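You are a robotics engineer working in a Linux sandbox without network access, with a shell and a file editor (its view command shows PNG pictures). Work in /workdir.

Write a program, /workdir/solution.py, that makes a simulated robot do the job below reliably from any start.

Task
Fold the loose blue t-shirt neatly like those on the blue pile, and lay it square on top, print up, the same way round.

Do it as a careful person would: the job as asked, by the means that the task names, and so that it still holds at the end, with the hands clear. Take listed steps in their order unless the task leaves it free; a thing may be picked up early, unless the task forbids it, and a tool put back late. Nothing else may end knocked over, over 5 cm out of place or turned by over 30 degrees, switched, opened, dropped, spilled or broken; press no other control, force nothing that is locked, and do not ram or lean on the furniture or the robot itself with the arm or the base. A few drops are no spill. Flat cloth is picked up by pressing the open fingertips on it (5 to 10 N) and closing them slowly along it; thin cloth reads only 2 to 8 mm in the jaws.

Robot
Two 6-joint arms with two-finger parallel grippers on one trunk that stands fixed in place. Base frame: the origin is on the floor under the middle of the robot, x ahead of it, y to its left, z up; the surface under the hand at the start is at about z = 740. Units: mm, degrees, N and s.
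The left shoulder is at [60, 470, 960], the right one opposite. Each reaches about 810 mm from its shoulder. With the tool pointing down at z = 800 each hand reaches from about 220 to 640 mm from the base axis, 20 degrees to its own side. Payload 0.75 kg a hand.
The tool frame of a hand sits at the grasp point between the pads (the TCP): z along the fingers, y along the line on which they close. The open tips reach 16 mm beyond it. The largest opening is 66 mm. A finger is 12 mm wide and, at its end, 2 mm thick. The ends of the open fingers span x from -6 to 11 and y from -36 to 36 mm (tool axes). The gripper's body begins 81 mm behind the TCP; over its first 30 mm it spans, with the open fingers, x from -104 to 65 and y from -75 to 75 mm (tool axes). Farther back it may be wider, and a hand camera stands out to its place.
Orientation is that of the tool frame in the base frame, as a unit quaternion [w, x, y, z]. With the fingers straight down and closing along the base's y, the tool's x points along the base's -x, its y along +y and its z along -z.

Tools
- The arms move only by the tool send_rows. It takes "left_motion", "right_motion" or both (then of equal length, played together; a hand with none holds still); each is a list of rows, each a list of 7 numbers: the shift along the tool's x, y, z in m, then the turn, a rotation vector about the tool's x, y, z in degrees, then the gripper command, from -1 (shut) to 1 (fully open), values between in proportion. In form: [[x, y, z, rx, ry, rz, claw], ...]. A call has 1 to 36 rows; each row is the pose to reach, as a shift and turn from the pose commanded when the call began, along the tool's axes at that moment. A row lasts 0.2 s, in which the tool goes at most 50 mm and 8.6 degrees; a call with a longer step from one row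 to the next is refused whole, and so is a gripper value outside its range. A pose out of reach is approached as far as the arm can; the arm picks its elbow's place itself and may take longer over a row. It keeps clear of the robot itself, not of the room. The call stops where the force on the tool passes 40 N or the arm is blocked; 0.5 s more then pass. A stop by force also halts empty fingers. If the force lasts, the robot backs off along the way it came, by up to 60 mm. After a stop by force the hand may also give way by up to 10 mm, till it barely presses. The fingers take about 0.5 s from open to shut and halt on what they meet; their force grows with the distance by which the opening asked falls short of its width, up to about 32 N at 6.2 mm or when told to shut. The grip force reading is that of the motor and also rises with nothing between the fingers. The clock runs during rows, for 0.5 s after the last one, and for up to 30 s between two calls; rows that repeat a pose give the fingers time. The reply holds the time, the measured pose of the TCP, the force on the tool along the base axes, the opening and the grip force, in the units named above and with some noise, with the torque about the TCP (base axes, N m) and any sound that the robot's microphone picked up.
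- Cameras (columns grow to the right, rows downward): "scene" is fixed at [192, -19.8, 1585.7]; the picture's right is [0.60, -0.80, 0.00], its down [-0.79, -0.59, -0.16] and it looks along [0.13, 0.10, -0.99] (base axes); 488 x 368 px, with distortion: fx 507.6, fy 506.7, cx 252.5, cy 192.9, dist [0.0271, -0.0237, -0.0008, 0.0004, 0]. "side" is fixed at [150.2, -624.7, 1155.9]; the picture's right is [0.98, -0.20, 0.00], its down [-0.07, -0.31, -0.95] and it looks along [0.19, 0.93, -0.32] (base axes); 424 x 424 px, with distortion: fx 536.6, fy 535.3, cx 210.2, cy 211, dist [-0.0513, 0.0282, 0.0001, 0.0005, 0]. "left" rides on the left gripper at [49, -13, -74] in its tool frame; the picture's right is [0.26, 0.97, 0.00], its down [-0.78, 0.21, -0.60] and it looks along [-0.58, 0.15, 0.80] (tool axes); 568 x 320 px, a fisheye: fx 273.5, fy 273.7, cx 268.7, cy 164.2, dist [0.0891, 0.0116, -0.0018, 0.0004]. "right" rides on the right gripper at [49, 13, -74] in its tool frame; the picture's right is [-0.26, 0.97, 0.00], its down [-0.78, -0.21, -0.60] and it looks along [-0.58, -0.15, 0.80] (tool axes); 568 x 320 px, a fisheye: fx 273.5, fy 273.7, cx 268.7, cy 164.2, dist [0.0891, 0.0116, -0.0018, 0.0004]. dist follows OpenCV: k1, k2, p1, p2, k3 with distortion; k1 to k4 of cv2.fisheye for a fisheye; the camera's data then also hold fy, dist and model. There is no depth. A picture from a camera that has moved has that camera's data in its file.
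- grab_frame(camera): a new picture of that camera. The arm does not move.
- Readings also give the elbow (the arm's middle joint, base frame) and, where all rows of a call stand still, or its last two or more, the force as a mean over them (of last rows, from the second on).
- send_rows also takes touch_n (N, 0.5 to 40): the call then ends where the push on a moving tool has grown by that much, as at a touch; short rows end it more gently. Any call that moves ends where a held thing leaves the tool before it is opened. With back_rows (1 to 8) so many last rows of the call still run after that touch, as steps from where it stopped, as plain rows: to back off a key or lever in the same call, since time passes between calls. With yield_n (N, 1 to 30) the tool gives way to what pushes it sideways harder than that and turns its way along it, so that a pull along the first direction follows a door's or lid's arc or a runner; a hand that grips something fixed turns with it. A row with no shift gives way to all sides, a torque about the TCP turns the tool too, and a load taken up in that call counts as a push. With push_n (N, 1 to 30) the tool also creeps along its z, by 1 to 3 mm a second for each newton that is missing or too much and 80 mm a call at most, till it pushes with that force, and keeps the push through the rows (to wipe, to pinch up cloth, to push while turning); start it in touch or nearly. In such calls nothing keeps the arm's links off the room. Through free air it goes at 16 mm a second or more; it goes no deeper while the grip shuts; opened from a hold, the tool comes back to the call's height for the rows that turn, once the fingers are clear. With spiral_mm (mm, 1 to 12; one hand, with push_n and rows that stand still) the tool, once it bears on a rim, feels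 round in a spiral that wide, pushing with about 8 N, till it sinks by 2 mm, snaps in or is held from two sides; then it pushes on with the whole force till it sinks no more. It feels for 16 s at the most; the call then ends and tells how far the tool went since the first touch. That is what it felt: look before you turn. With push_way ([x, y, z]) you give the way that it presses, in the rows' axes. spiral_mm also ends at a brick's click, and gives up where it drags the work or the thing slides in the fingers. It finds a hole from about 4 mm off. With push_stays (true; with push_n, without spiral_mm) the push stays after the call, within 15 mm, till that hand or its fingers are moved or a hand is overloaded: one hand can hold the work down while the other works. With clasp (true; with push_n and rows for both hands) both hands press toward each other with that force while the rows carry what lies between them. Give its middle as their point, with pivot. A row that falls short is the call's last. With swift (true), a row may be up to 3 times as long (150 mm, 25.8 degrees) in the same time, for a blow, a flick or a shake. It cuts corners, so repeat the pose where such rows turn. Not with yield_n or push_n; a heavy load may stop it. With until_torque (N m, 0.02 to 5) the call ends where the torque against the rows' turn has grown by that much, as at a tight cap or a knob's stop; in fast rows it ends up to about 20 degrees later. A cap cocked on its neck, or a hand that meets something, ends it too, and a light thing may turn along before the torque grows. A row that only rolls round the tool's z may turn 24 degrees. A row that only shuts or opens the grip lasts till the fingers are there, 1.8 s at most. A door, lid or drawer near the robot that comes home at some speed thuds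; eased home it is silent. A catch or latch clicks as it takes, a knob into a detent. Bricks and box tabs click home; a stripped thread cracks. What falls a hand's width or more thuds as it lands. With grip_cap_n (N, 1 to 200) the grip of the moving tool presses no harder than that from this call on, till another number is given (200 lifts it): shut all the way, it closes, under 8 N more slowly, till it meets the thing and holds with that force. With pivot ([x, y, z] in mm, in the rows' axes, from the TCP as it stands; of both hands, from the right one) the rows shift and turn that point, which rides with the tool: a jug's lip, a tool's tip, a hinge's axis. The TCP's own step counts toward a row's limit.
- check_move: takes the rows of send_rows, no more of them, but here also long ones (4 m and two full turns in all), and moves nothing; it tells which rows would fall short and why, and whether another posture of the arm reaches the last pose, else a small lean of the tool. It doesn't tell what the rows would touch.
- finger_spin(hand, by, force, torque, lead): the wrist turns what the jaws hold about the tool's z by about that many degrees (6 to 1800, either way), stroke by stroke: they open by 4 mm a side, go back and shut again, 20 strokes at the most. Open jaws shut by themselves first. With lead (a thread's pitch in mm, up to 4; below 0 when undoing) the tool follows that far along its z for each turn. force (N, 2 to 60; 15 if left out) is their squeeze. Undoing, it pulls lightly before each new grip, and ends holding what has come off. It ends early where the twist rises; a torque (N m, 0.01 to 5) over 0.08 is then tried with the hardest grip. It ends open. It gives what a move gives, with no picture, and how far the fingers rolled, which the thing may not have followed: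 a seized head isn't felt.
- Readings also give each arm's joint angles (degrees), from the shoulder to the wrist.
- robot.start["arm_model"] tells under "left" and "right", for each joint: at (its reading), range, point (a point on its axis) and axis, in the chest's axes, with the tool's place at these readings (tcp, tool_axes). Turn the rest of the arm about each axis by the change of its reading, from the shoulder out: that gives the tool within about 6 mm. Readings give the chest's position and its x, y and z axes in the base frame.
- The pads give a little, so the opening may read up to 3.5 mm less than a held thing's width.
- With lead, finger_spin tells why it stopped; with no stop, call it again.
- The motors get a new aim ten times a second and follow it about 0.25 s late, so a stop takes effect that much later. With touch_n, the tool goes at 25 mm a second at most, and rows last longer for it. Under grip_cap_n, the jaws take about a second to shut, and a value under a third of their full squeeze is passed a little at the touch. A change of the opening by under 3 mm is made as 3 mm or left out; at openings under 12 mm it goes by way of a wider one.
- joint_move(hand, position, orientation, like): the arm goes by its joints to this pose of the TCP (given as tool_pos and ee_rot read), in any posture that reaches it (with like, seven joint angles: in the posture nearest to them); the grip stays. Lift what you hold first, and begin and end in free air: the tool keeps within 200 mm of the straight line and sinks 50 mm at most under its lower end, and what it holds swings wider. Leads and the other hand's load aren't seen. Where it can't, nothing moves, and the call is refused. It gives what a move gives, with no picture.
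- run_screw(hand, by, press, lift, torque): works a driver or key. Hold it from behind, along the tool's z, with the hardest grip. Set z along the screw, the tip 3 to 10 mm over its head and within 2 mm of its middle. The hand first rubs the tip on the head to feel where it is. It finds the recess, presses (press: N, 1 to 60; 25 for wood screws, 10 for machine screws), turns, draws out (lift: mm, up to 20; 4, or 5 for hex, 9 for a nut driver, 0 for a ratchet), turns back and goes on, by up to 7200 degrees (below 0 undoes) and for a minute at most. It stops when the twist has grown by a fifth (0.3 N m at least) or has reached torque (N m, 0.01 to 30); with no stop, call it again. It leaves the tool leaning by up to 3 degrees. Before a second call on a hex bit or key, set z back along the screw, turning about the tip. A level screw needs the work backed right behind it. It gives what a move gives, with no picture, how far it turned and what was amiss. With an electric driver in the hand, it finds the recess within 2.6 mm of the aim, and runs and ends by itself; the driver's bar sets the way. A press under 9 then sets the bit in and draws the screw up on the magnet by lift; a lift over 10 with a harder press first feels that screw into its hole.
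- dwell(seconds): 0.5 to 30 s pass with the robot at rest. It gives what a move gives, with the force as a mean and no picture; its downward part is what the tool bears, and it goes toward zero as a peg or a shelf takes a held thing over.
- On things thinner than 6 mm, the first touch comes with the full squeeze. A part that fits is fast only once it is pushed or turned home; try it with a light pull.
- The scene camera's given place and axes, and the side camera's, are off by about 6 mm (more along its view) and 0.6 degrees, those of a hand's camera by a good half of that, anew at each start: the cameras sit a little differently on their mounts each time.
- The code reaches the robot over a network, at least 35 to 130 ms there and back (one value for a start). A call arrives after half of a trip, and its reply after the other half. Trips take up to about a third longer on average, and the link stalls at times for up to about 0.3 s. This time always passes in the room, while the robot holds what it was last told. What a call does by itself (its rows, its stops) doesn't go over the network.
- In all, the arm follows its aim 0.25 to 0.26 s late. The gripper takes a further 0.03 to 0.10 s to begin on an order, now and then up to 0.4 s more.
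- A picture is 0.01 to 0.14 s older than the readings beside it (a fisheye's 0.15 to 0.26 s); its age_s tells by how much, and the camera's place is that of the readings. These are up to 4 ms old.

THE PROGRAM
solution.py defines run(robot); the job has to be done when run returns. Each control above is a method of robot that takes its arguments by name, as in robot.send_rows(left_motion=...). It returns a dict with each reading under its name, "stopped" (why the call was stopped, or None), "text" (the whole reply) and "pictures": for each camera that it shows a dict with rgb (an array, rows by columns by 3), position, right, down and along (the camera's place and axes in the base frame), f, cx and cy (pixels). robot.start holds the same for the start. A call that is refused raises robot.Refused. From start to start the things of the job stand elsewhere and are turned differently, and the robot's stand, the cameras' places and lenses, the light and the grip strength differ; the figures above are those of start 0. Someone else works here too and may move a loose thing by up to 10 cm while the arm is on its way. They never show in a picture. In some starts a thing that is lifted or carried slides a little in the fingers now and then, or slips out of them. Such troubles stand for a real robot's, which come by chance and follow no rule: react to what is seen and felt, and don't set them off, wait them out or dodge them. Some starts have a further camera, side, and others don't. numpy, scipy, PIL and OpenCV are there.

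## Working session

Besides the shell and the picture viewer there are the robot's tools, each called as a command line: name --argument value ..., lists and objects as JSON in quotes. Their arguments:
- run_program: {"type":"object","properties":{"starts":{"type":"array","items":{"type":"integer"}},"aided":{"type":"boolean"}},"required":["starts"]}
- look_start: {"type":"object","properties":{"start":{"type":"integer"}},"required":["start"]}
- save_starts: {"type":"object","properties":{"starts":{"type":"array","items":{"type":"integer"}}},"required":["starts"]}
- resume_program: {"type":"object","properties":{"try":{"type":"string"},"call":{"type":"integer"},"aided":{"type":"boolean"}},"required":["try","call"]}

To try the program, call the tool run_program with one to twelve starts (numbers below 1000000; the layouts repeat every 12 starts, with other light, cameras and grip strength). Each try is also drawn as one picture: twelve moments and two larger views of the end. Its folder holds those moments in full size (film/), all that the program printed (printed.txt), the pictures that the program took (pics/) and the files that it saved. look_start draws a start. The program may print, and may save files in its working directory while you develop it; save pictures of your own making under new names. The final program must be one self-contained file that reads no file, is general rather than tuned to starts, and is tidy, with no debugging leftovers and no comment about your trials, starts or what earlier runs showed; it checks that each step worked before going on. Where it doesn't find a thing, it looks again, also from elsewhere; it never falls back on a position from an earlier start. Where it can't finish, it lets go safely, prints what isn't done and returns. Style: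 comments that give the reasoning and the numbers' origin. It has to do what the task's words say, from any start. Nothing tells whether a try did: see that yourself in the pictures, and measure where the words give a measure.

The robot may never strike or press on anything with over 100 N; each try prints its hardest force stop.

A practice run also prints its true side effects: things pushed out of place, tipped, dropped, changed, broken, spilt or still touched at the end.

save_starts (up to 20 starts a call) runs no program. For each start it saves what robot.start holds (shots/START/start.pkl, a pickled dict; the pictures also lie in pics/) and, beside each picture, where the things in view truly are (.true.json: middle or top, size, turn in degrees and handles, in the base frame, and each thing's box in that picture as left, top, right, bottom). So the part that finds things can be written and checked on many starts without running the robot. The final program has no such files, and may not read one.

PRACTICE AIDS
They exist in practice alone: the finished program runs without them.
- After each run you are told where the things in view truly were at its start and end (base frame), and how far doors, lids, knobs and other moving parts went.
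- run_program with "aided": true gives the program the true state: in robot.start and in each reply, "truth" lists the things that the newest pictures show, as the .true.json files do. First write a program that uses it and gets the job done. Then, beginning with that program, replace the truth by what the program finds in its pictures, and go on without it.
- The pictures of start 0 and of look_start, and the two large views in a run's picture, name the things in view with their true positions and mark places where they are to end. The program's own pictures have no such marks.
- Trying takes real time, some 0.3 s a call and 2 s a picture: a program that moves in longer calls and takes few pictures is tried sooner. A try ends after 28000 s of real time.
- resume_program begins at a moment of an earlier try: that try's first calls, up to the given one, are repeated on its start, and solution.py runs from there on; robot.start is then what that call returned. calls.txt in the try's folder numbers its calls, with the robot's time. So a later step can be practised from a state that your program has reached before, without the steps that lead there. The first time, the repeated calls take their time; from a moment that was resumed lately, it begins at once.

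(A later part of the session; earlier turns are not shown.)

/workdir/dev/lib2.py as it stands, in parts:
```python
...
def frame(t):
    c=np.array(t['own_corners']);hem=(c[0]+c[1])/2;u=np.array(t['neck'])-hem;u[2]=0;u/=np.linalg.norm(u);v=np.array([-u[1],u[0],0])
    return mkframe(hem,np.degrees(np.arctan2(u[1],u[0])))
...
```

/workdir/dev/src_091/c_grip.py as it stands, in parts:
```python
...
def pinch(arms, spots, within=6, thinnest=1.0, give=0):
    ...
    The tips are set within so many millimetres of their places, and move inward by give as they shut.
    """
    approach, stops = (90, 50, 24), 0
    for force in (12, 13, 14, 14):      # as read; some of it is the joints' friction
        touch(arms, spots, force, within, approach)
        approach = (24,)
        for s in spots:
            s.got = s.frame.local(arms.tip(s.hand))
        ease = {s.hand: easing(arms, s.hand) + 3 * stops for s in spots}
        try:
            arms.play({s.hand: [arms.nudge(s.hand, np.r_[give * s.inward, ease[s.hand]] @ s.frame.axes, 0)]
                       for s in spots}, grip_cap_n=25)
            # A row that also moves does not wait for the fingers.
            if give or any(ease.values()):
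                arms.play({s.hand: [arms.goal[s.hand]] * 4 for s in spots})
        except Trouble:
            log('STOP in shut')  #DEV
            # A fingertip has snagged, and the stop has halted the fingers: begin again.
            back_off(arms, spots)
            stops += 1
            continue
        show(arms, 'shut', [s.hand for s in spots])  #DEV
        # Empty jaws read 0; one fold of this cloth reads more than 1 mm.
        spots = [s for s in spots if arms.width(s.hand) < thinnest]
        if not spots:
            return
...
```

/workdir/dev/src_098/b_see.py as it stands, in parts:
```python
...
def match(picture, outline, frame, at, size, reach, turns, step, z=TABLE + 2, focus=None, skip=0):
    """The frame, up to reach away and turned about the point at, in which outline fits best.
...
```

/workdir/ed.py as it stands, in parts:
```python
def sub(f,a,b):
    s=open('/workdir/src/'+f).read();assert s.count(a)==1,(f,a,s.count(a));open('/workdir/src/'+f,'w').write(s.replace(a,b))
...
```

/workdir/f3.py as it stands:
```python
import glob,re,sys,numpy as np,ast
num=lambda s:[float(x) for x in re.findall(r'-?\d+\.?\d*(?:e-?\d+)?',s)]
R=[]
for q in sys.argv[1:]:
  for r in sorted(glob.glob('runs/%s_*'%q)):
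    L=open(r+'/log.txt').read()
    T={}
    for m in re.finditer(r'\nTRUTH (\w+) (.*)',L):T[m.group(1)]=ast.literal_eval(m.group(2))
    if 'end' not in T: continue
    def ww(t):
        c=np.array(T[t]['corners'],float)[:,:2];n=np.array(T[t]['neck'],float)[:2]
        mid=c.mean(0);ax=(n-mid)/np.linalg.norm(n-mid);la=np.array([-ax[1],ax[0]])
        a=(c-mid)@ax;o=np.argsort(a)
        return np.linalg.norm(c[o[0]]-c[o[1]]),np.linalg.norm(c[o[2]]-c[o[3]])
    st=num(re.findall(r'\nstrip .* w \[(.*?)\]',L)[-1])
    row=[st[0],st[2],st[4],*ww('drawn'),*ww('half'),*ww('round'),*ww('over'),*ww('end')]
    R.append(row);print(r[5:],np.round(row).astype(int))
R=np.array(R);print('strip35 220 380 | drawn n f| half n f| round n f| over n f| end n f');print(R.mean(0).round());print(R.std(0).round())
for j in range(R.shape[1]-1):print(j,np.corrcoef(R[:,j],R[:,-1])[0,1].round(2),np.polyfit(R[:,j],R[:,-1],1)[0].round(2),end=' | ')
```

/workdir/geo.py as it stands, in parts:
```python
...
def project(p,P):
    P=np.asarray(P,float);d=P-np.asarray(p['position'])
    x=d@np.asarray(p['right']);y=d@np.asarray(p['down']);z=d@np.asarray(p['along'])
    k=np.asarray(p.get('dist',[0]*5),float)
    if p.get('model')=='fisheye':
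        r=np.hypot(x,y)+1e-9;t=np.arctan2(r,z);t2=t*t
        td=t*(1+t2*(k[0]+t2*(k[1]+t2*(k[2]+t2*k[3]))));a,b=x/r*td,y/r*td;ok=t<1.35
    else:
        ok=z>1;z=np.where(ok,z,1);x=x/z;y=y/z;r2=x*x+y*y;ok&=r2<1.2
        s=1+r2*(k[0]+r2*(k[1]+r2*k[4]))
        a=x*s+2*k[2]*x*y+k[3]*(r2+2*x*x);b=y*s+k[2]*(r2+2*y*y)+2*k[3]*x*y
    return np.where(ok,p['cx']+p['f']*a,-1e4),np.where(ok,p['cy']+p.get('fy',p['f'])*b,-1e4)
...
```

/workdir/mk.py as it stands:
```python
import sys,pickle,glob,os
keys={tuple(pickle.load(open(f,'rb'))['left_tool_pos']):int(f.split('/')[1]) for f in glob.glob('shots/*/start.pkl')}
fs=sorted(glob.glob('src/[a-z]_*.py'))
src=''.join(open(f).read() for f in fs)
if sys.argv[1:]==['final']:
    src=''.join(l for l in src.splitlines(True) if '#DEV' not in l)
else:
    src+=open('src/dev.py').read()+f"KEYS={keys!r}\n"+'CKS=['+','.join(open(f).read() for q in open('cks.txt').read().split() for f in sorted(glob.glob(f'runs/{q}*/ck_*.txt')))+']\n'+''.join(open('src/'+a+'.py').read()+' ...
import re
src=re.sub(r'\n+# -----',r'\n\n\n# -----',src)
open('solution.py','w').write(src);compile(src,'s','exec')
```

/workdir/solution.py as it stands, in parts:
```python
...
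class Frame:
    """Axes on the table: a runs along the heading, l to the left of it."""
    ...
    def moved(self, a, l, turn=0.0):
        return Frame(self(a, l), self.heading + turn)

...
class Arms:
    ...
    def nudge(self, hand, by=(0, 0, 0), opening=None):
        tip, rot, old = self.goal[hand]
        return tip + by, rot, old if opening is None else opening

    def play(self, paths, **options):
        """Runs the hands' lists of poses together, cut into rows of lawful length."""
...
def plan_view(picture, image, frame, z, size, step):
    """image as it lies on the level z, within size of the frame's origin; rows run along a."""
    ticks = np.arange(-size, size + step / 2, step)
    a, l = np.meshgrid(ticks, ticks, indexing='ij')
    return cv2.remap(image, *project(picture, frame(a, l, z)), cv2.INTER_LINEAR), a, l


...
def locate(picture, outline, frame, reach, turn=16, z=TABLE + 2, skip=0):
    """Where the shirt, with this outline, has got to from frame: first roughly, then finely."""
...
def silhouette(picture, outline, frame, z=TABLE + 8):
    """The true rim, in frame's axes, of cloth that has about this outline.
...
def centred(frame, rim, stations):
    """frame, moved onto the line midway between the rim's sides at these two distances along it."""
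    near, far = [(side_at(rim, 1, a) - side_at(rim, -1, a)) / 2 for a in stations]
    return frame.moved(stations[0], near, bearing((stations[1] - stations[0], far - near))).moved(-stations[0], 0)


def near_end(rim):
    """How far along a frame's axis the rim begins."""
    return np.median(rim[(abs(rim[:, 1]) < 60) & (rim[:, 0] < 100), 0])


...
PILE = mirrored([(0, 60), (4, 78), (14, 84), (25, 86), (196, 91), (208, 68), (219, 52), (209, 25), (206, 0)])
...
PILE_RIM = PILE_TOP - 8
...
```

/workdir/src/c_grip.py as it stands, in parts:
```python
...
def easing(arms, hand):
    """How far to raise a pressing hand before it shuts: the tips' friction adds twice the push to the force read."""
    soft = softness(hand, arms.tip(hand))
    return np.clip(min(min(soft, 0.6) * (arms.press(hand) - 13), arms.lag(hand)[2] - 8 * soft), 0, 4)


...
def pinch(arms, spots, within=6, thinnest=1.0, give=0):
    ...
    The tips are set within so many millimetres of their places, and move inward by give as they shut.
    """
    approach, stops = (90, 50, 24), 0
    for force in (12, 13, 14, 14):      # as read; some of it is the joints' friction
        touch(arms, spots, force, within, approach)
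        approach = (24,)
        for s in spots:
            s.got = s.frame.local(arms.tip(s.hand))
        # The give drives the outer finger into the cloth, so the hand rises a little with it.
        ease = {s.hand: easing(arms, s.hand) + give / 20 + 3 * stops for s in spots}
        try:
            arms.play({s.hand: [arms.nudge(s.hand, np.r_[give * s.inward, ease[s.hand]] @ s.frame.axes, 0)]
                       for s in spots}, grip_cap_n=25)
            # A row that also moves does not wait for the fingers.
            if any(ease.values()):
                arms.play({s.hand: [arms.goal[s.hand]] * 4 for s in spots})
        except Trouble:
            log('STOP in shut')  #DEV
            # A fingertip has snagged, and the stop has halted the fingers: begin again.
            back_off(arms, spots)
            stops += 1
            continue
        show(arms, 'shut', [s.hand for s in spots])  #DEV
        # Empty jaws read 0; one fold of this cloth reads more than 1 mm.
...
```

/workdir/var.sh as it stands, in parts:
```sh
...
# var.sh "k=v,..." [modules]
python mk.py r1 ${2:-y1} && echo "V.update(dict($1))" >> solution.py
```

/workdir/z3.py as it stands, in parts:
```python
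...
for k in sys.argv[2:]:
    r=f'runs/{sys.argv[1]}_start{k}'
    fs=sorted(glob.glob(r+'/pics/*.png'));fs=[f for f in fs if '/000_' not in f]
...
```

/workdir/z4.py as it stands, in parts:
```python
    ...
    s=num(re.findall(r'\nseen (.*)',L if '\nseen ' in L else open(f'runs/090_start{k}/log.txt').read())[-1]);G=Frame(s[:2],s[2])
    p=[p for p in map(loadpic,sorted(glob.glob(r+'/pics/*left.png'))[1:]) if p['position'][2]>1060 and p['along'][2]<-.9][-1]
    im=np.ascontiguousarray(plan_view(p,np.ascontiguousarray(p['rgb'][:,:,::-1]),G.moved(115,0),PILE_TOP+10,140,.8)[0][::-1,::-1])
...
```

```bash
cd /workdir; cat > f4.py <<'E'
import glob,re,sys,numpy as np
num=lambda s:[float(x) for x in re.findall(r'-?\d+\.?\d*(?:e-?\d+)?',s)]
for q in sys.argv[1:]:
    out=[]
    for r in sorted(glob.glob('runs/%s_*'%q)):
        L=open(r+'/log.txt').read()
        if 'CHECK square' not in L: continue
        t=L[L.rfind('CHECK square'):].split('\n');lies=None;pile=[]
        for i,x in enumerate(t):
            if re.match('(over )?lies',x):lies=num(x)
            if x.startswith('draw '):l=num(x)[0]
            if x.startswith('down'):d=num(x);pr=[num(y)[-3:] for y in t[max(0,i-8):i] if 'press' in y]
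            if x.startswith('shut') or x.startswith('STOPPED'):
                a=lies[0]+3-np.sin(np.radians(lies[2]))*(l+6);a+=np.clip(34-a,0,9)
                s=num(x) if x[0]=='s' else None
                z0=d[3]+d[6]
                out.append((a-22,r[5:],f'outer {a-22:4.0f} l {l:4.0f} z {z0:.0f} lag {d[6]:3.0f} F {d[9]:3.0f} '+(f'-> dz {s[3]+s[6]-z0:3.0f} cmd {s[3]-d[3]:3.0f} dx {s[1]+s[4]-d[1]-d[4]:3.0f} F {s[7]:4.0f} {s[9]:3.0f} w {s[10]}' if s else 'STOP')))
    for a,r,s in sorted(out):print(r,s)
    print()
E
python f4.py 096 097
```

```text
096_start185 outer   12 l    0 z 803 lag   4 F  12 -> dz   2 cmd   0 dx  19 F   -4  16 w 3.4
096_start190 outer   12 l    0 z 801 lag   4 F  12 -> dz   3 cmd   0 dx  21 F   -2  18 w 4.0
096_start181 outer   17 l   30 z 808 lag   5 F  20 -> dz   1 cmd   2 dx  16 F   -3  16 w 6.5
096_start189 outer   17 l   25 z 805 lag   5 F  12 -> dz   1 cmd   0 dx  22 F   -4  18 w 3.9
096_start182 outer   17 l   15 z 803 lag   6 F  14 -> dz   1 cmd   0 dx  19 F   -3  15 w 4.5
096_start184 outer   18 l    5 z 802 lag   2 F  13 -> dz   2 cmd   0 dx  23 F   -7  22 w 4.4
096_start191 outer   19 l    5 z 804 lag   3 F  16 -> dz   1 cmd   0 dx  15 F  -11  22 w 3.5
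096_start188 outer   20 l    0 z 804 lag   6 F  13 -> dz   1 cmd   0 dx  18 F   -4  11 w 3.6
096_start186 outer   20 l    0 z 804 lag   4 F  15 -> dz   1 cmd   1 dx  12 F  -16  25 w 4.0
096_start180 outer   21 l    5 z 805 lag   5 F  16 -> dz   1 cmd   1 dx  17 F   -3  16 w 5.4
096_start187 outer   23 l   -5 z 805 lag   6 F  12 -> dz   0 cmd   0 dx  12 F  -18  28 w 3.7
096_start183 outer   23 l   -5 z 802 lag   2 F  14 -> dz   3 cmd   0 dx  19 F   -3  15 w 3.9
096_start183 outer   25 l    0 z 802 lag   2 F  13 -> dz   3 cmd   0 dx  21 F   -6  17 w 3.7
096_start182 outer   30 l    5 z 802 lag   4 F  13 -> dz   3 cmd   0 dx  20 F   -4  17 w 3.9
096_start180 outer   34 l   10 z 807 lag   5 F  16 -> dz  -1 cmd   1 dx  17 F   -5  13 w 6.2
096_start185 outer   36 l   -5 z 804 lag   5 F  13 -> dz   1 cmd   0 dx  20 F   -6  18 w 3.9
096_start186 outer   37 l    0 z 805 lag   5 F  12 -> dz   0 cmd   0 dx  13 F  -14  22 w 4.3
096_start184 outer   38 l    0 z 801 lag   2 F  12 -> dz   3 cmd   0 dx  23 F   -3  18 w 3.7
096_start181 outer   39 l   25 z 807 lag   5 F  19 -> dz   2 cmd   2 dx  16 F   -8  16 w 7.2
096_start191 outer   39 l    5 z 804 lag   4 F  15 -> dz   1 cmd   1 dx  15 F  -11  19 w 4.3
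096_start190 outer   39 l    0 z 801 lag   5 F  12 -> dz   2 cmd   0 dx  23 F   -4  20 w 4.1
096_start189 outer   39 l   15 z 804 lag   6 F  15 -> dz   2 cmd   1 dx  18 F   -7  17 w 3.6
096_start187 outer   40 l    0 z 806 lag   5 F  13 -> dz   0 cmd   0 dx  12 F  -17  24 w 4.0

097_start198 outer   12 l   -5 z 804 lag   3 F  14 -> dz   2 cmd   1 dx  19 F   -2  14 w 3.8
097_start200 outer   12 l    5 z 804 lag   6 F  14 -> dz   0 cmd   0 dx  16 F   -5  15 w 3.9
097_start201 outer   12 l  -15 z 805 lag   6 F  14 -> dz   2 cmd   1 dx  19 F   -7  18 w 4.5
097_start202 outer   12 l  -10 z 801 lag   5 F  15 -> dz   2 cmd   0 dx  19 F   -9  19 w 4.0
097_start199 outer   14 l    0 z 806 lag   4 F  11 -> dz   0 cmd   0 dx  17 F   -5  12 w 3.8
097_start196 outer   14 l   15 z 800 lag   2 F  13 STOP
097_start196 outer   14 l   15 z 802 lag   3 F  21 -> dz   3 cmd   4 dx  17 F   -3   9 w 3.2
097_start203 outer   14 l  -10 z 803 lag   3 F  17 -> dz   2 cmd   4 dx  12 F   -8  16 w 4.3
097_start203 outer   14 l  -10 z 805 lag   5 F  14 STOP
097_start197 outer   15 l   30 z 807 lag   6 F  17 -> dz   1 cmd   1 dx  12 F  -18  26 w 3.6
097_start195 outer   17 l    5 z 802 lag   2 F  13 -> dz   3 cmd   0 dx  20 F   -3  16 w 4.1
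097_start192 outer   17 l    5 z 806 lag   5 F  15 -> dz   1 cmd   1 dx  17 F   -5  14 w 4.0
097_start194 outer   21 l   10 z 804 lag   5 F  14 -> dz   0 cmd   0 dx  12 F  -17  22 w 3.6
097_start194 outer   24 l   10 z 803 lag   5 F  14 -> dz   1 cmd   0 dx  12 F  -19  28 w 3.6
097_start193 outer   25 l   25 z 806 lag   4 F  21 -> dz   0 cmd   2 dx  10 F  -14  18 w 3.0
097_start193 outer   30 l   15 z 806 lag   4 F  19 -> dz   1 cmd   2 dx  10 F  -14  19 w 4.0
097_start192 outer   32 l   10 z 806 lag   6 F  16 -> dz   1 cmd   1 dx  17 F   -2  17 w 4.8
097_start199 outer   33 l   -5 z 806 lag   5 F  13 -> dz   0 cmd   0 dx  18 F   -3  15 w 3.6
097_start198 outer   33 l  -10 z 804 lag   6 F  15 -> dz   2 cmd   1 dx  17 F   -6  18 w 3.9
097_start196 outer   35 l    0 z 804 lag   3 F  15 -> dz   2 cmd   1 dx  20 F   -4  13 w 4.0
097_start195 outer   38 l    0 z 803 lag   3 F  12 -> dz   2 cmd   0 dx  18 F   -7  21 w 3.8
097_start201 outer   43 l    0 z 804 lag   5 F  12 -> dz   2 cmd   0 dx  20 F   -6  16 w 3.5
097_start203 outer   44 l    0 z 804 lag   3 F  12 -> dz   1 cmd   0 dx  11 F  -15  23 w 4.1
097_start202 outer   44 l  -10 z 801 lag   3 F  14 -> dz   3 cmd   0 dx  17 F   -4  13 w 3.7
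097_start197 outer   48 l   20 z 807 lag   7 F  14 -> dz   0 cmd   0 dx  14 F  -16  22 w 4.9
```

```bash
cd /workdir; cat > f5.py <<'E'
import glob,cv2,numpy as np,sys
from geo import *
exec(open('solution.py').read())
rows=[]
for k in sys.argv[2:]:
    r=f'runs/{sys.argv[1]}_start{k}'
    ps=[p for p in map(loadpic,sorted(glob.glob(r+'/pics/*left.png'))[1:]) if p['position'][2]>1060 and p['along'][2]<-.9]
    last=ps[-1];same=[p for p in ps if np.linalg.norm(np.array(p['position'])-last['position'])<8 and np.dot(p['right'],last['right'])>.999]
    t=[l.split() for l in open('tr.txt') if l.startswith(r[5:9]+k+' ')][0];F=Frame(np.array(t[9:11],float),float(t[11])+90).moved(-114.5,0)
    same=same[-4:];G=locate(same[0],PILE,F,60,z=PILE_RIM)
    for _ in range(2):
        rim=silhouette(same[0],PILE,G,PILE_RIM);G=centred(G,rim,(45,165)).moved(near_end(rim),0)
    row=[]
    for p in same:
        im=np.ascontiguousarray(plan_view(p,np.ascontiguousarray(p['rgb'][:,:,::-1]),G.moved(125,0),PILE_RIM,160,1)[0][::-1,::-1])
        cv2.polylines(im,[np.array([(160-l,160-(a-125)) for a,l in PILE]).round().astype('i4')],True,(0,255,255),1)
        cv2.putText(im,k,(3,14),0,0.45,(0,255,255),1);row.append(im)
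    while len(row)<4:row.append(im*0)
    rows.append(np.hstack(row))
cv2.imwrite('m1.png',np.vstack(rows))
E
python f5.py 098 214 209 208
```

```text
(no output)
```

View /workdir/m1.png

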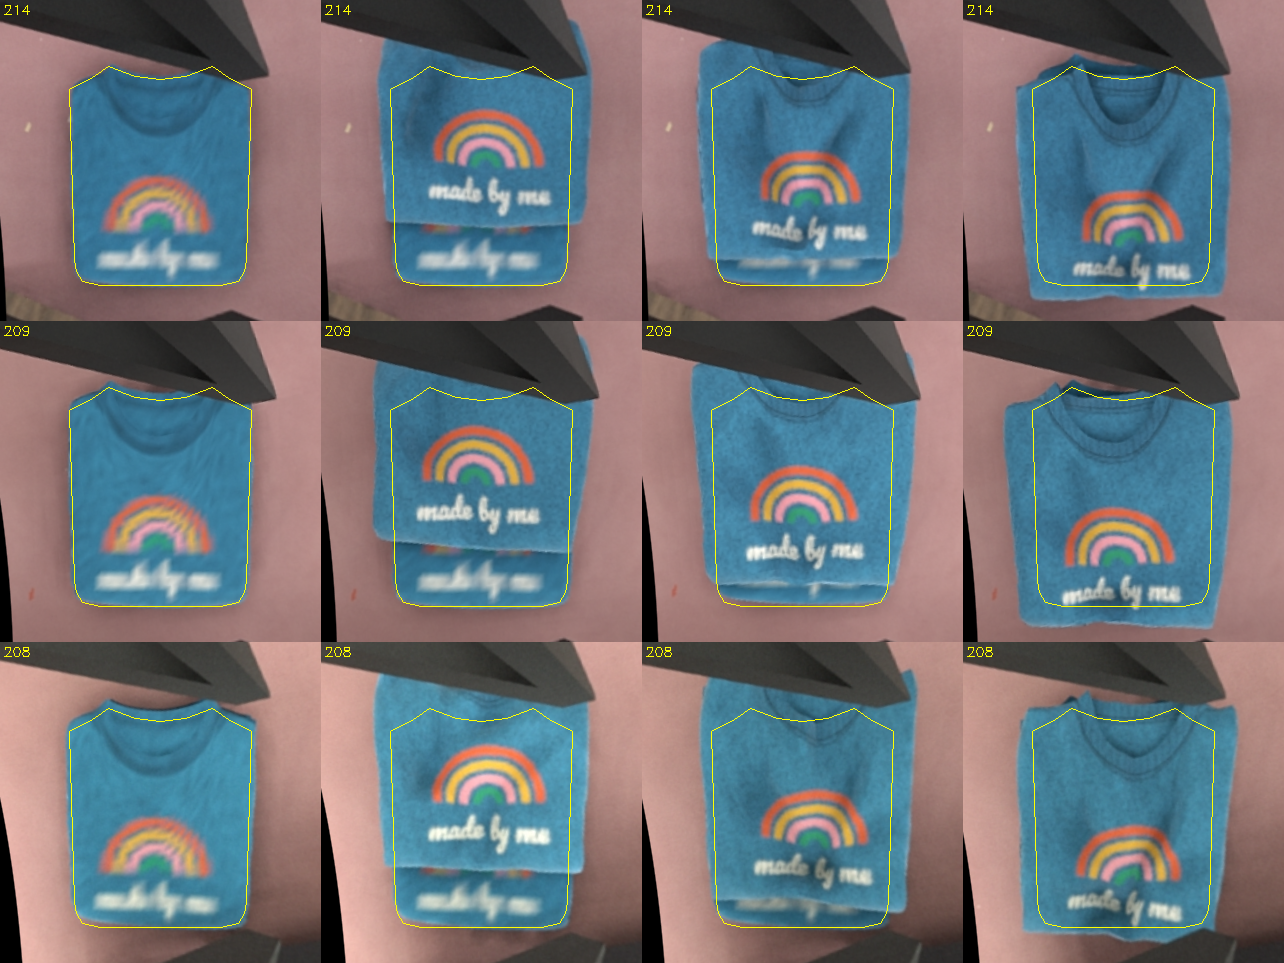

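```bash
cd /workdir; cat > /tmp/e.py <<'E'
from ed import *
sub('c_grip.py','''        # The give drives the outer finger into the cloth, so the hand rises a little with it.
        ease = {s.hand: easing(arms, s.hand) + give / 20 + 3 * stops for s in spots}
        try:
            arms.play({s.hand: [arms.nudge(s.hand, np.r_[give * s.inward, ease[s.hand]] @ s.frame.axes, 0)]
                       for s in spots}, grip_cap_n=25)
            # A row that also moves does not wait for the fingers.
            if any(ease.values()):
''','''        ease = {s.hand: easing(arms, s.hand) + 3 * stops for s in spots}
        # A give of over 10 mm a row outruns the fingers, and both then shove what they stand on.
        # The outer finger runs up onto the cloth, so the hand rises by an eighth of the way.
        steps = np.linspace(0, give, 2 + int(give > 10))[1:]
        try:
            arms.play({s.hand: [arms.nudge(s.hand, np.r_[by * s.inward, ease[s.hand] + by / 8] @ s.frame.axes, 0)
                                for by in steps] for s in spots}, grip_cap_n=25)
            # A row that also moves does not wait for the fingers.
            if give or any(ease.values()):
''')
E
PYTHONPATH=. python /tmp/e.py; python mk.py x3; python -c "
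import ast;s=open('solution.py').read();ast.parse(s)"
```

```text
(no output)
```

run_program --starts '[216,217,218,219,220,221,222,223,224,225,226,227]' --aided true

```text
start 216: the program ran to its end; ended at 219 s after 160 calls; force stops 0; side effects: none; picture: runs/099_start216/film.png
truly, at the start (base frame, mm): blue t-shirt middle [457.0, -1.0, 742.0], its own corners (two of the hem, then the upper outer ends) [[304.0, -242.0, 742.0], [180.0, 67.0, 742.0], [469.0, 276.0, 743.0], [657.0, -192.0, 743.0]], the middle of its top edge [645.0, 75.0, 742.0], 100% lying open; folded blue t-shirt middle [363.0, 419.0, 792.0], turned -88.0 degrees; folded blue t-shirt middle [376.0, 420.0, 771.0], turned -87.0 degrees; folded blue t-shirt middle [369.0, 423.0, 750.0], turned -90.0 degrees
truly, at the end (base frame, mm): blue t-shirt middle [366.0, 420.0, 815.0], its own corners (two of the hem, then the upper outer ends) [[459.0, 495.0, 808.0], [465.0, 346.0, 807.0], [398.0, 433.0, 817.0], [408.0, 403.0, 807.0]], the middle of its top edge [470.0, 439.0, 809.0], 26% lying open; folded blue t-shirt middle [364.0, 419.0, 792.0], turned -88.0 degrees; folded blue t-shirt middle [376.0, 419.0, 771.0], turned -87.0 degrees; folded blue t-shirt middle [369.0, 423.0, 750.0], turned -90.0 degrees

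start 217: the program ran to its end; ended at 203 s after 140 calls; force stops 0; side effects: none; picture: runs/099_start217/film.png
truly, at the start (base frame, mm): blue t-shirt middle [432.0, 63.0, 742.0], its own corners (two of the hem, then the upper outer ends) [[191.0, -89.0, 742.0], [211.0, 243.0, 742.0], [562.0, 308.0, 743.0], [532.0, -195.0, 743.0]], the middle of its top edge [635.0, 51.0, 742.0], 100% lying open; folded blue t-shirt middle [373.0, 536.0, 792.0], turned -116.0 degrees; folded blue t-shirt middle [379.0, 533.0, 771.0], turned -115.0 degrees; folded blue t-shirt middle [376.0, 541.0, 750.0], turned -117.0 degrees
truly, at the end (base frame, mm): blue t-shirt middle [373.0, 541.0, 815.0], its own corners (two of the hem, then the upper outer ends) [[480.0, 566.0, 808.0], [426.0, 439.0, 808.0], [423.0, 559.0, 812.0], [384.0, 515.0, 807.0]], the middle of its top edge [470.0, 486.0, 804.0], 27% lying open; folded blue t-shirt middle [373.0, 536.0, 792.0], turned -116.0 degrees; folded blue t-shirt middle [379.0, 533.0, 771.0], turned -115.0 degrees; folded blue t-shirt middle [376.0, 541.0, 750.0], turned -117.0 degrees

start 218: the program ran to its end; ended at 214 s after 157 calls; force stops 0; side effects: none; picture: runs/099_start218/film.png
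truly, at the start (base frame, mm): blue t-shirt middle [458.0, 92.0, 742.0], its own corners (two of the hem, then the upper outer ends) [[243.0, -95.0, 742.0], [212.0, 236.0, 742.0], [549.0, 354.0, 743.0], [596.0, -148.0, 743.0]], the middle of its top edge [660.0, 111.0, 742.0], 100% lying open; folded blue t-shirt middle [398.0, 500.0, 792.0], turned -115.0 degrees; folded blue t-shirt middle [405.0, 496.0, 771.0], turned -113.0 degrees; folded blue t-shirt middle [401.0, 505.0, 750.0], turned -116.0 degrees
truly, at the end (base frame, mm): blue t-shirt middle [405.0, 499.0, 816.0], its own corners (two of the hem, then the upper outer ends) [[516.0, 522.0, 809.0], [449.0, 386.0, 808.0], [464.0, 544.0, 830.0], [392.0, 517.0, 814.0]], the middle of its top edge [508.0, 471.0, 810.0], 26% lying open; folded blue t-shirt middle [399.0, 499.0, 792.0], turned -115.0 degrees; folded blue t-shirt middle [405.0, 496.0, 771.0], turned -114.0 degrees; folded blue t-shirt middle [402.0, 505.0, 750.0], turned -116.0 degrees

start 219: the program ran to its end; ended at 208 s after 139 calls; force stops 0; side effects: none; picture: runs/099_start219/film.png
truly, at the start (base frame, mm): blue t-shirt middle [438.0, 28.0, 742.0], its own corners (two of the hem, then the upper outer ends) [[197.0, -123.0, 742.0], [218.0, 209.0, 742.0], [569.0, 273.0, 743.0], [537.0, -231.0, 743.0]], the middle of its top edge [641.0, 16.0, 742.0], 100% lying open
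truly, at the end (base frame, mm): blue t-shirt middle [368.0, 504.0, 815.0], its own corners (two of the hem, then the upper outer ends) [[456.0, 521.0, 812.0], [407.0, 389.0, 808.0], [419.0, 543.0, 829.0], [393.0, 480.0, 807.0]], the middle of its top edge [478.0, 477.0, 804.0], 30% lying open; folded blue t-shirt middle [376.0, 505.0, 792.0], turned -114.0 degrees; folded blue t-shirt middle [382.0, 501.0, 771.0], turned -113.0 degrees; folded blue t-shirt middle [379.0, 510.0, 750.0], turned -116.0 degrees

start 220: the program ran to its end; ended at 195 s after 137 calls; force stops 0; side effects: none; picture: runs/099_start220/film.png
truly, at the start (base frame, mm): blue t-shirt middle [451.0, 41.0, 742.0], its own corners (two of the hem, then the upper outer ends) [[212.0, -115.0, 742.0], [228.0, 218.0, 742.0], [578.0, 287.0, 743.0], [554.0, -217.0, 743.0]], the middle of its top edge [654.0, 31.0, 742.0], 100% lying open; folded blue t-shirt middle [339.0, 468.0, 792.0], turned -106.0 degrees; folded blue t-shirt middle [347.0, 460.0, 771.0], turned -105.0 degrees
truly, at the end (base frame, mm): blue t-shirt middle [332.0, 466.0, 815.0], its own corners (two of the hem, then the upper outer ends) [[446.0, 496.0, 809.0], [388.0, 359.0, 808.0], [358.0, 496.0, 811.0], [341.0, 457.0, 807.0]], the middle of its top edge [433.0, 427.0, 810.0], 26% lying open; folded blue t-shirt middle [341.0, 468.0, 792.0], turned -106.0 degrees; folded blue t-shirt middle [347.0, 460.0, 771.0], turned -105.0 degrees; folded blue t-shirt middle [343.0, 469.0, 750.0], turned -108.0 degrees

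start 221: the program ran to its end; ended at 200 s after 143 calls; force stops 0; side effects: none; picture: runs/099_start221/film.png
truly, at the start (base frame, mm): blue t-shirt middle [446.0, -66.0, 742.0], its own corners (two of the hem, then the upper outer ends) [[228.0, -250.0, 742.0], [202.0, 82.0, 742.0], [541.0, 194.0, 743.0], [580.0, -308.0, 743.0]], the middle of its top edge [648.0, -50.0, 742.0], 100% lying open; folded blue t-shirt middle [395.0, 393.0, 792.0], turned -90.0 degrees; folded blue t-shirt middle [407.0, 392.0, 771.0], turned -89.0 degrees; folded blue t-shirt middle [399.0, 396.0, 750.0], turned -92.0 degrees
truly, at the end (base frame, mm): blue t-shirt middle [384.0, 393.0, 814.0], its own corners (two of the hem, then the upper outer ends) [[476.0, 467.0, 809.0], [466.0, 331.0, 807.0], [417.0, 440.0, 807.0], [415.0, 341.0, 822.0]], the middle of its top edge [497.0, 395.0, 804.0], 27% lying open; folded blue t-shirt middle [396.0, 393.0, 792.0], turned -90.0 degrees; folded blue t-shirt middle [408.0, 392.0, 771.0], turned -89.0 degrees; folded blue t-shirt middle [399.0, 395.0, 750.0], turned -92.0 degrees

start 222: the program ran to its end; ended at 207 s after 142 calls; force stops 0; side effects: none; picture: runs/099_start222/film.png
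truly, at the start (base frame, mm): blue t-shirt middle [444.0, -66.0, 742.0], its own corners (two of the hem, then the upper outer ends) [[216.0, -238.0, 742.0], [209.0, 95.0, 742.0], [553.0, 189.0, 743.0], [565.0, -316.0, 743.0]], the middle of its top edge [647.0, -62.0, 742.0], 100% lying open; folded blue t-shirt middle [398.0, 495.0, 792.0], turned -70.0 degrees
truly, at the end (base frame, mm): blue t-shirt middle [389.0, 490.0, 816.0], its own corners (two of the hem, then the upper outer ends) [[452.0, 589.0, 809.0], [498.0, 450.0, 808.0], [410.0, 516.0, 807.0], [438.0, 472.0, 813.0]], the middle of its top edge [490.0, 524.0, 807.0], 26% lying open; folded blue t-shirt middle [399.0, 495.0, 792.0], turned -70.0 degrees; folded blue t-shirt middle [409.0, 496.0, 771.0], turned -69.0 degrees; folded blue t-shirt middle [402.0, 501.0, 750.0], turned -72.0 degrees

start 223: the program ran to its end; ended at 204 s after 140 calls; force stops 0; side effects: none; picture: runs/099_start223/film.png
truly, at the start (base frame, mm): blue t-shirt middle [430.0, 41.0, 742.0], its own corners (two of the hem, then the upper outer ends) [[189.0, -111.0, 742.0], [209.0, 221.0, 742.0], [561.0, 285.0, 743.0], [529.0, -218.0, 743.0]], the middle of its top edge [632.0, 28.0, 742.0], 100% lying open; folded blue t-shirt middle [377.0, 410.0, 792.0], turned -80.0 degrees; folded blue t-shirt middle [389.0, 415.0, 771.0], turned -79.0 degrees; folded blue t-shirt middle [382.0, 419.0, 750.0], turned -82.0 degrees
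truly, at the end (base frame, mm): blue t-shirt middle [375.0, 413.0, 816.0], its own corners (two of the hem, then the upper outer ends) [[463.0, 499.0, 808.0], [478.0, 350.0, 809.0], [395.0, 475.0, 824.0], [363.0, 398.0, 808.0]], the middle of its top edge [480.0, 420.0, 810.0], 25% lying open; folded blue t-shirt middle [377.0, 410.0, 792.0], turned -80.0 degrees; folded blue t-shirt middle [389.0, 415.0, 771.0], turned -79.0 degrees; folded blue t-shirt middle [382.0, 419.0, 750.0], turned -82.0 degrees

start 224: the program ran to its end; ended at 201 s after 131 calls; force stops 0; side effects: none; picture: runs/099_start224/film.png
truly, at the start (base frame, mm): blue t-shirt middle [428.0, -39.0, 742.0], its own corners (two of the hem, then the upper outer ends) [[205.0, -217.0, 742.0], [188.0, 115.0, 742.0], [530.0, 219.0, 743.0], [556.0, -285.0, 743.0]], the middle of its top edge [631.0, -28.0, 742.0], 100% lying open; folded blue t-shirt middle [408.0, 385.0, 792.0], turned -69.0 degrees; folded blue t-shirt middle [419.0, 384.0, 771.0], turned -67.0 degrees; folded blue t-shirt middle [412.0, 388.0, 750.0], turned -70.0 degrees
truly, at the end (base frame, mm): blue t-shirt middle [408.0, 386.0, 817.0], its own corners (two of the hem, then the upper outer ends) [[453.0, 491.0, 808.0], [528.0, 358.0, 808.0], [411.0, 362.0, 807.0], [433.0, 376.0, 828.0]], the middle of its top edge [505.0, 436.0, 804.0], 27% lying open; folded blue t-shirt middle [409.0, 384.0, 792.0], turned -68.0 degrees; folded blue t-shirt middle [419.0, 384.0, 771.0], turned -67.0 degrees; folded blue t-shirt middle [412.0, 388.0, 750.0], turned -70.0 degrees

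start 225: the program ran to its end; ended at 200 s after 134 calls; force stops 0; side effects: none; picture: runs/099_start225/film.png
truly, at the start (base frame, mm): blue t-shirt middle [451.0, 53.0, 742.0], its own corners (two of the hem, then the upper outer ends) [[223.0, -119.0, 742.0], [216.0, 214.0, 742.0], [560.0, 308.0, 743.0], [572.0, -197.0, 742.0]], the middle of its top edge [654.0, 57.0, 742.0], 100% lying open; folded blue t-shirt middle [388.0, 442.0, 792.0], turned -79.0 degrees; folded blue t-shirt middle [400.0, 447.0, 771.0], turned -77.0 degrees; folded blue t-shirt middle [393.0, 452.0, 750.0], turned -80.0 degrees
truly, at the end (base frame, mm): blue t-shirt middle [369.0, 439.0, 816.0], its own corners (two of the hem, then the upper outer ends) [[440.0, 523.0, 808.0], [480.0, 385.0, 809.0], [394.0, 481.0, 814.0], [373.0, 431.0, 807.0]], the middle of its top edge [475.0, 462.0, 812.0], 27% lying open; folded blue t-shirt middle [388.0, 442.0, 792.0], turned -79.0 degrees; folded blue t-shirt middle [400.0, 447.0, 771.0], turned -77.0 degrees; folded blue t-shirt middle [393.0, 452.0, 750.0], turned -80.0 degrees

start 226: the program ran to its end; ended at 217 s after 150 calls; force stops 0; side effects: none; picture: runs/099_start226/film.png
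truly, at the start (base frame, mm): blue t-shirt middle [460.0, 68.0, 742.0], its own corners (two of the hem, then the upper outer ends) [[231.0, -102.0, 742.0], [226.0, 231.0, 742.0], [569.0, 321.0, 742.0], [579.0, -182.0, 743.0]], the middle of its top edge [663.0, 71.0, 742.0], 100% lying open; folded blue t-shirt middle [371.0, 412.0, 792.0], turned -70.0 degrees; folded blue t-shirt middle [382.0, 412.0, 771.0], turned -68.0 degrees; folded blue t-shirt middle [374.0, 416.0, 750.0], turned -71.0 degrees
truly, at the end (base frame, mm): blue t-shirt middle [355.0, 409.0, 816.0], its own corners (two of the hem, then the upper outer ends) [[416.0, 506.0, 807.0], [473.0, 370.0, 809.0], [375.0, 453.0, 814.0], [366.0, 383.0, 807.0]], the middle of its top edge [457.0, 454.0, 805.0], 26% lying open; folded blue t-shirt middle [373.0, 411.0, 792.0], turned -69.0 degrees; folded blue t-shirt middle [382.0, 412.0, 771.0], turned -68.0 degrees; folded blue t-shirt middle [375.0, 416.0, 750.0], turned -71.0 degrees

start 227: the program ran to its end; ended at 209 s after 144 calls; force stops 0; side effects: none; picture: runs/099_start227/film.png
truly, at the start (base frame, mm): blue t-shirt middle [437.0, 20.0, 742.0], its own corners (two of the hem, then the upper outer ends) [[199.0, -137.0, 742.0], [213.0, 196.0, 742.0], [563.0, 267.0, 743.0], [541.0, -237.0, 743.0]], the middle of its top edge [640.0, 11.0, 742.0], 100% lying open; folded blue t-shirt middle [344.0, 496.0, 792.0], turned -64.0 degrees; folded blue t-shirt middle [354.0, 495.0, 771.0], turned -63.0 degrees; folded blue t-shirt middle [346.0, 497.0, 750.0], turned -66.0 degrees
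truly, at the end (base frame, mm): blue t-shirt middle [334.0, 496.0, 815.0], its own corners (two of the hem, then the upper outer ends) [[387.0, 604.0, 809.0], [450.0, 464.0, 807.0], [351.0, 540.0, 815.0], [326.0, 494.0, 808.0]], the middle of its top edge [431.0, 539.0, 810.0], 27% lying open; folded blue t-shirt middle [344.0, 497.0, 792.0], turned -64.0 degrees; folded blue t-shirt middle [354.0, 495.0, 771.0], turned -63.0 degrees; folded blue t-shirt middle [346.0, 497.0, 750.0], turned -66.0 degrees
```

```bash
cd /workdir; python z4.py 099; python f2.py 099; python f3.py 099; python t21.py 099 2>&1 | tail -20; cat runs/099*/printed.txt
```

```text
099_start216 w ['3.6', '3.2', '4.4', '4.4', '4.0', '4.0'] lies [[54, 5, -8], [46, 3, -6], [38, 1, -4], [3, -5, 1]] print ['0.94', '0.82', '0.72', '0.74'] top ['844'] []
099_start217 w ['3.4', '3.4', '3.4', '3.4'] lies [[50, 7, -3], [39, 2, -1], [7, 0, 0]] print ['0.82', '0.67', '0.66'] top ['844'] []
099_start218 w ['3.2', '3.2', '3.2', '3.5', '2.3', '2.3'] lies [[55, -5, -2], [43, -1, -5], [35, -5, -4], [7, -6, -2]] print ['0.9', '0.73', '0.6', '0.52'] top ['853'] []
099_start219 w ['3.5', '3.5', '6.1', '5.8'] lies [[60, -11, 1], [31, -10, -1], [6, -7, 0]] print ['0.95', '0.88', '0.9'] top ['837'] []
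099_start220 w ['4.1', '3.6', '3.5', '3.5'] lies [[58, -5, 2], [30, -8, 3], [3, 0, -2]] print ['0.98', '0.93', '0.8'] top ['842'] []
099_start221 w ['3.6', '3.4', '3.4', '3.4'] lies [[62, 3, -3], [37, 0, -1], [3, -3, 1]] print ['0.92', '0.71', '0.7'] top ['839'] []
099_start222 w ['4.6', '4.5', '4.1', '3.9'] lies [[62, 6, -4], [34, -3, 0], [-3, -3, -1]] print ['0.87', '0.73', '0.69'] top ['844'] []
099_start223 w ['3.6', '3.5', '3.6', '3.5'] lies [[52, 1, 0], [40, -4, 1], [-5, -2, 0]] print ['0.94', '0.69', '0.68'] top ['844'] []
099_start224 w ['3.8', '3.5'] lies [[41, -2, -1], [6, -8, 3]] print ['0.79', '0.54'] top ['845'] []
099_start225 w ['5.5', '5.2', '5.5', '5.2'] lies [[56, -2, -3], [40, 1, -2], [-8, 0, 0]] print ['0.89', '0.72', '0.71'] top ['840'] []
099_start226 w ['3.6', '3.2', '4.1', '3.7'] lies [[61, 6, 0], [39, 1, 2], [-2, -2, 1]] print ['0.9', '0.79', '0.73'] top ['841'] []
099_start227 w ['3.6', '3.2', '4.0', '3.6'] lies [[61, 4, 3], [34, 2, 4], [-2, -2, 1]] print ['0.91', '0.86', '0.76'] top ['842'] []
099 25 down 14.7 shut F [-8.1  0.1 12.5] |F| [8, 9, 9, 11, 11, 11, 12, 12, 13, 14, 14, 16, 16, 16, 16, 16, 17, 18, 18, 19, 19, 20, 20, 21, 26] w 3.9
099_start216 [174 175 170 177 169 178 176 169 183 177 181 170 190]
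099_start217 [173 174 172 171 169 176 184 169 189 177 179 167 178]
099_start218 [163 165 162 161 161 166 170 160 171 162 181 158 188]
099_start219 [166 171 175 166 173 178 166 162 180 178 198 172 181]
099_start220 [175 182 179 170 164 177 178 162 181 171 180 164 192]
099_start221 [176 168 170 175 164 172 150 159 173 172 164 166 194]
099_start222 [167 168 178 166 164 166 181 150 185 174 203 157 198]
099_start223 [164 171 178 160 161 175 181 162 184 173 168 167 183]
099_start224 [178 176 169 178 161 178 158 157 185 174 178 168 199]
099_start225 [177 181 174 178 172 190 185 175 191 186 172 175 193]
099_start226 [162 171 170 160 169 179 165 161 168 175 177 165 190]
099_start227 [176 178 175 175 169 174 175 162 176 170 180 160 196]
strip35 220 380 | drawn n f| half n f| round n f| over n f| end n f
[171. 173. 173. 170. 166. 176. 173. 162. 181. 174. 180. 166. 190.]
[ 6.  5.  5.  7.  4.  6. 10.  6.  7.  5. 11.  5.  6.]
0 0.43 0.47 | 1 0.19 0.24 | 2 0.03 0.04 | 3 0.42 0.4 | 4 -0.31 -0.46 | 5 -0.11 -0.11 | 6 -0.27 -0.17 | 7 -0.42 -0.44 | 8 -0.12 -0.11 | 9 -0.11 -0.13 | 10 0.01 0.01 | 11 -0.33 -0.4 |       l5 pull -28. 0. P(34 3|-4) M(37 0|-2) T(41 -3|246 5) 
      l5 pull -37. 0. P(0 -1|0) M(3 -3|0) T(4 -6|196 1) drag [1. 0. 0.] corners l [-89.  77. -96.  98.] top 839
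099_start222 T(78 0|250 0) M(62 6|-8) 
      l5 pull -28. -3. P(34 2|-4) M(34 -3|-2) T(45 -3|229 5) 
      l0 pull -34. 0. P(0 -3|-2) M(-3 -3|-7) T(9 -4|198 0) drag [1. 0. 0.] corners l [-82.  75. -99. 100.] top 844
099_start223 T(65 2|256 7) M(52 1|1) 
      l0 pull -18. 0. P(34 1|1) M(40 -4|0) T(53 -2|248 3) 
      l5 pull -40. 6. P(0 3|1) M(-5 -2|0) T(17 -1|217 4) drag [0. 0. 0.] corners l [-84.  83. -87.  96.] top 844
099_start224 T(61 -3|250 -8) M(41 -2|-6) 
      l10 pull -42. 0. P(0 -3|0) M(6 -8|1) T(20 -5|206 6) drag [ 1. -1.  1.] corners l [-89.  79. -93. 105.] top 845
099_start225 T(57 -2|255 -4) M(56 -2|-11) 
      l15 pull -22. 2. P(34 0|-5) M(40 1|-6) T(37 -4|236 -4) 
      l5 pull -40. 0. P(0 1|-1) M(-8 0|0) T(-3 -6|192 1) drag [0. 0. 0.] corners l [-94.  81. -95.  97.] top 840
099_start226 T(65 2|257 19) M(61 6|4) 
      l-5 pull -27. -3. P(34 3|3) M(39 1|9) T(38 -2|236 13) 
      l-10 pull -39. 0. P(0 2|2) M(-2 -2|0) T(-3 -2|196 -1) drag [ 2. -1.  1.] corners l [-84.  81. -96.  94.] top 841
099_start227 T(71 8|257 20) M(61 4|13) 
      l-15 pull -27. -3. P(34 2|7) M(34 2|14) T(42 2|239 17) 
      l-20 pull -35. 0. P(0 3|1) M(-2 -2|2) T(7 1|203 6) drag [0. 1. 0.] corners l [-79.  80. -92. 105.] top 842
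[ 10.1  -4.5 206.2   1.3] [8.  4.8 9.  6.1]
```

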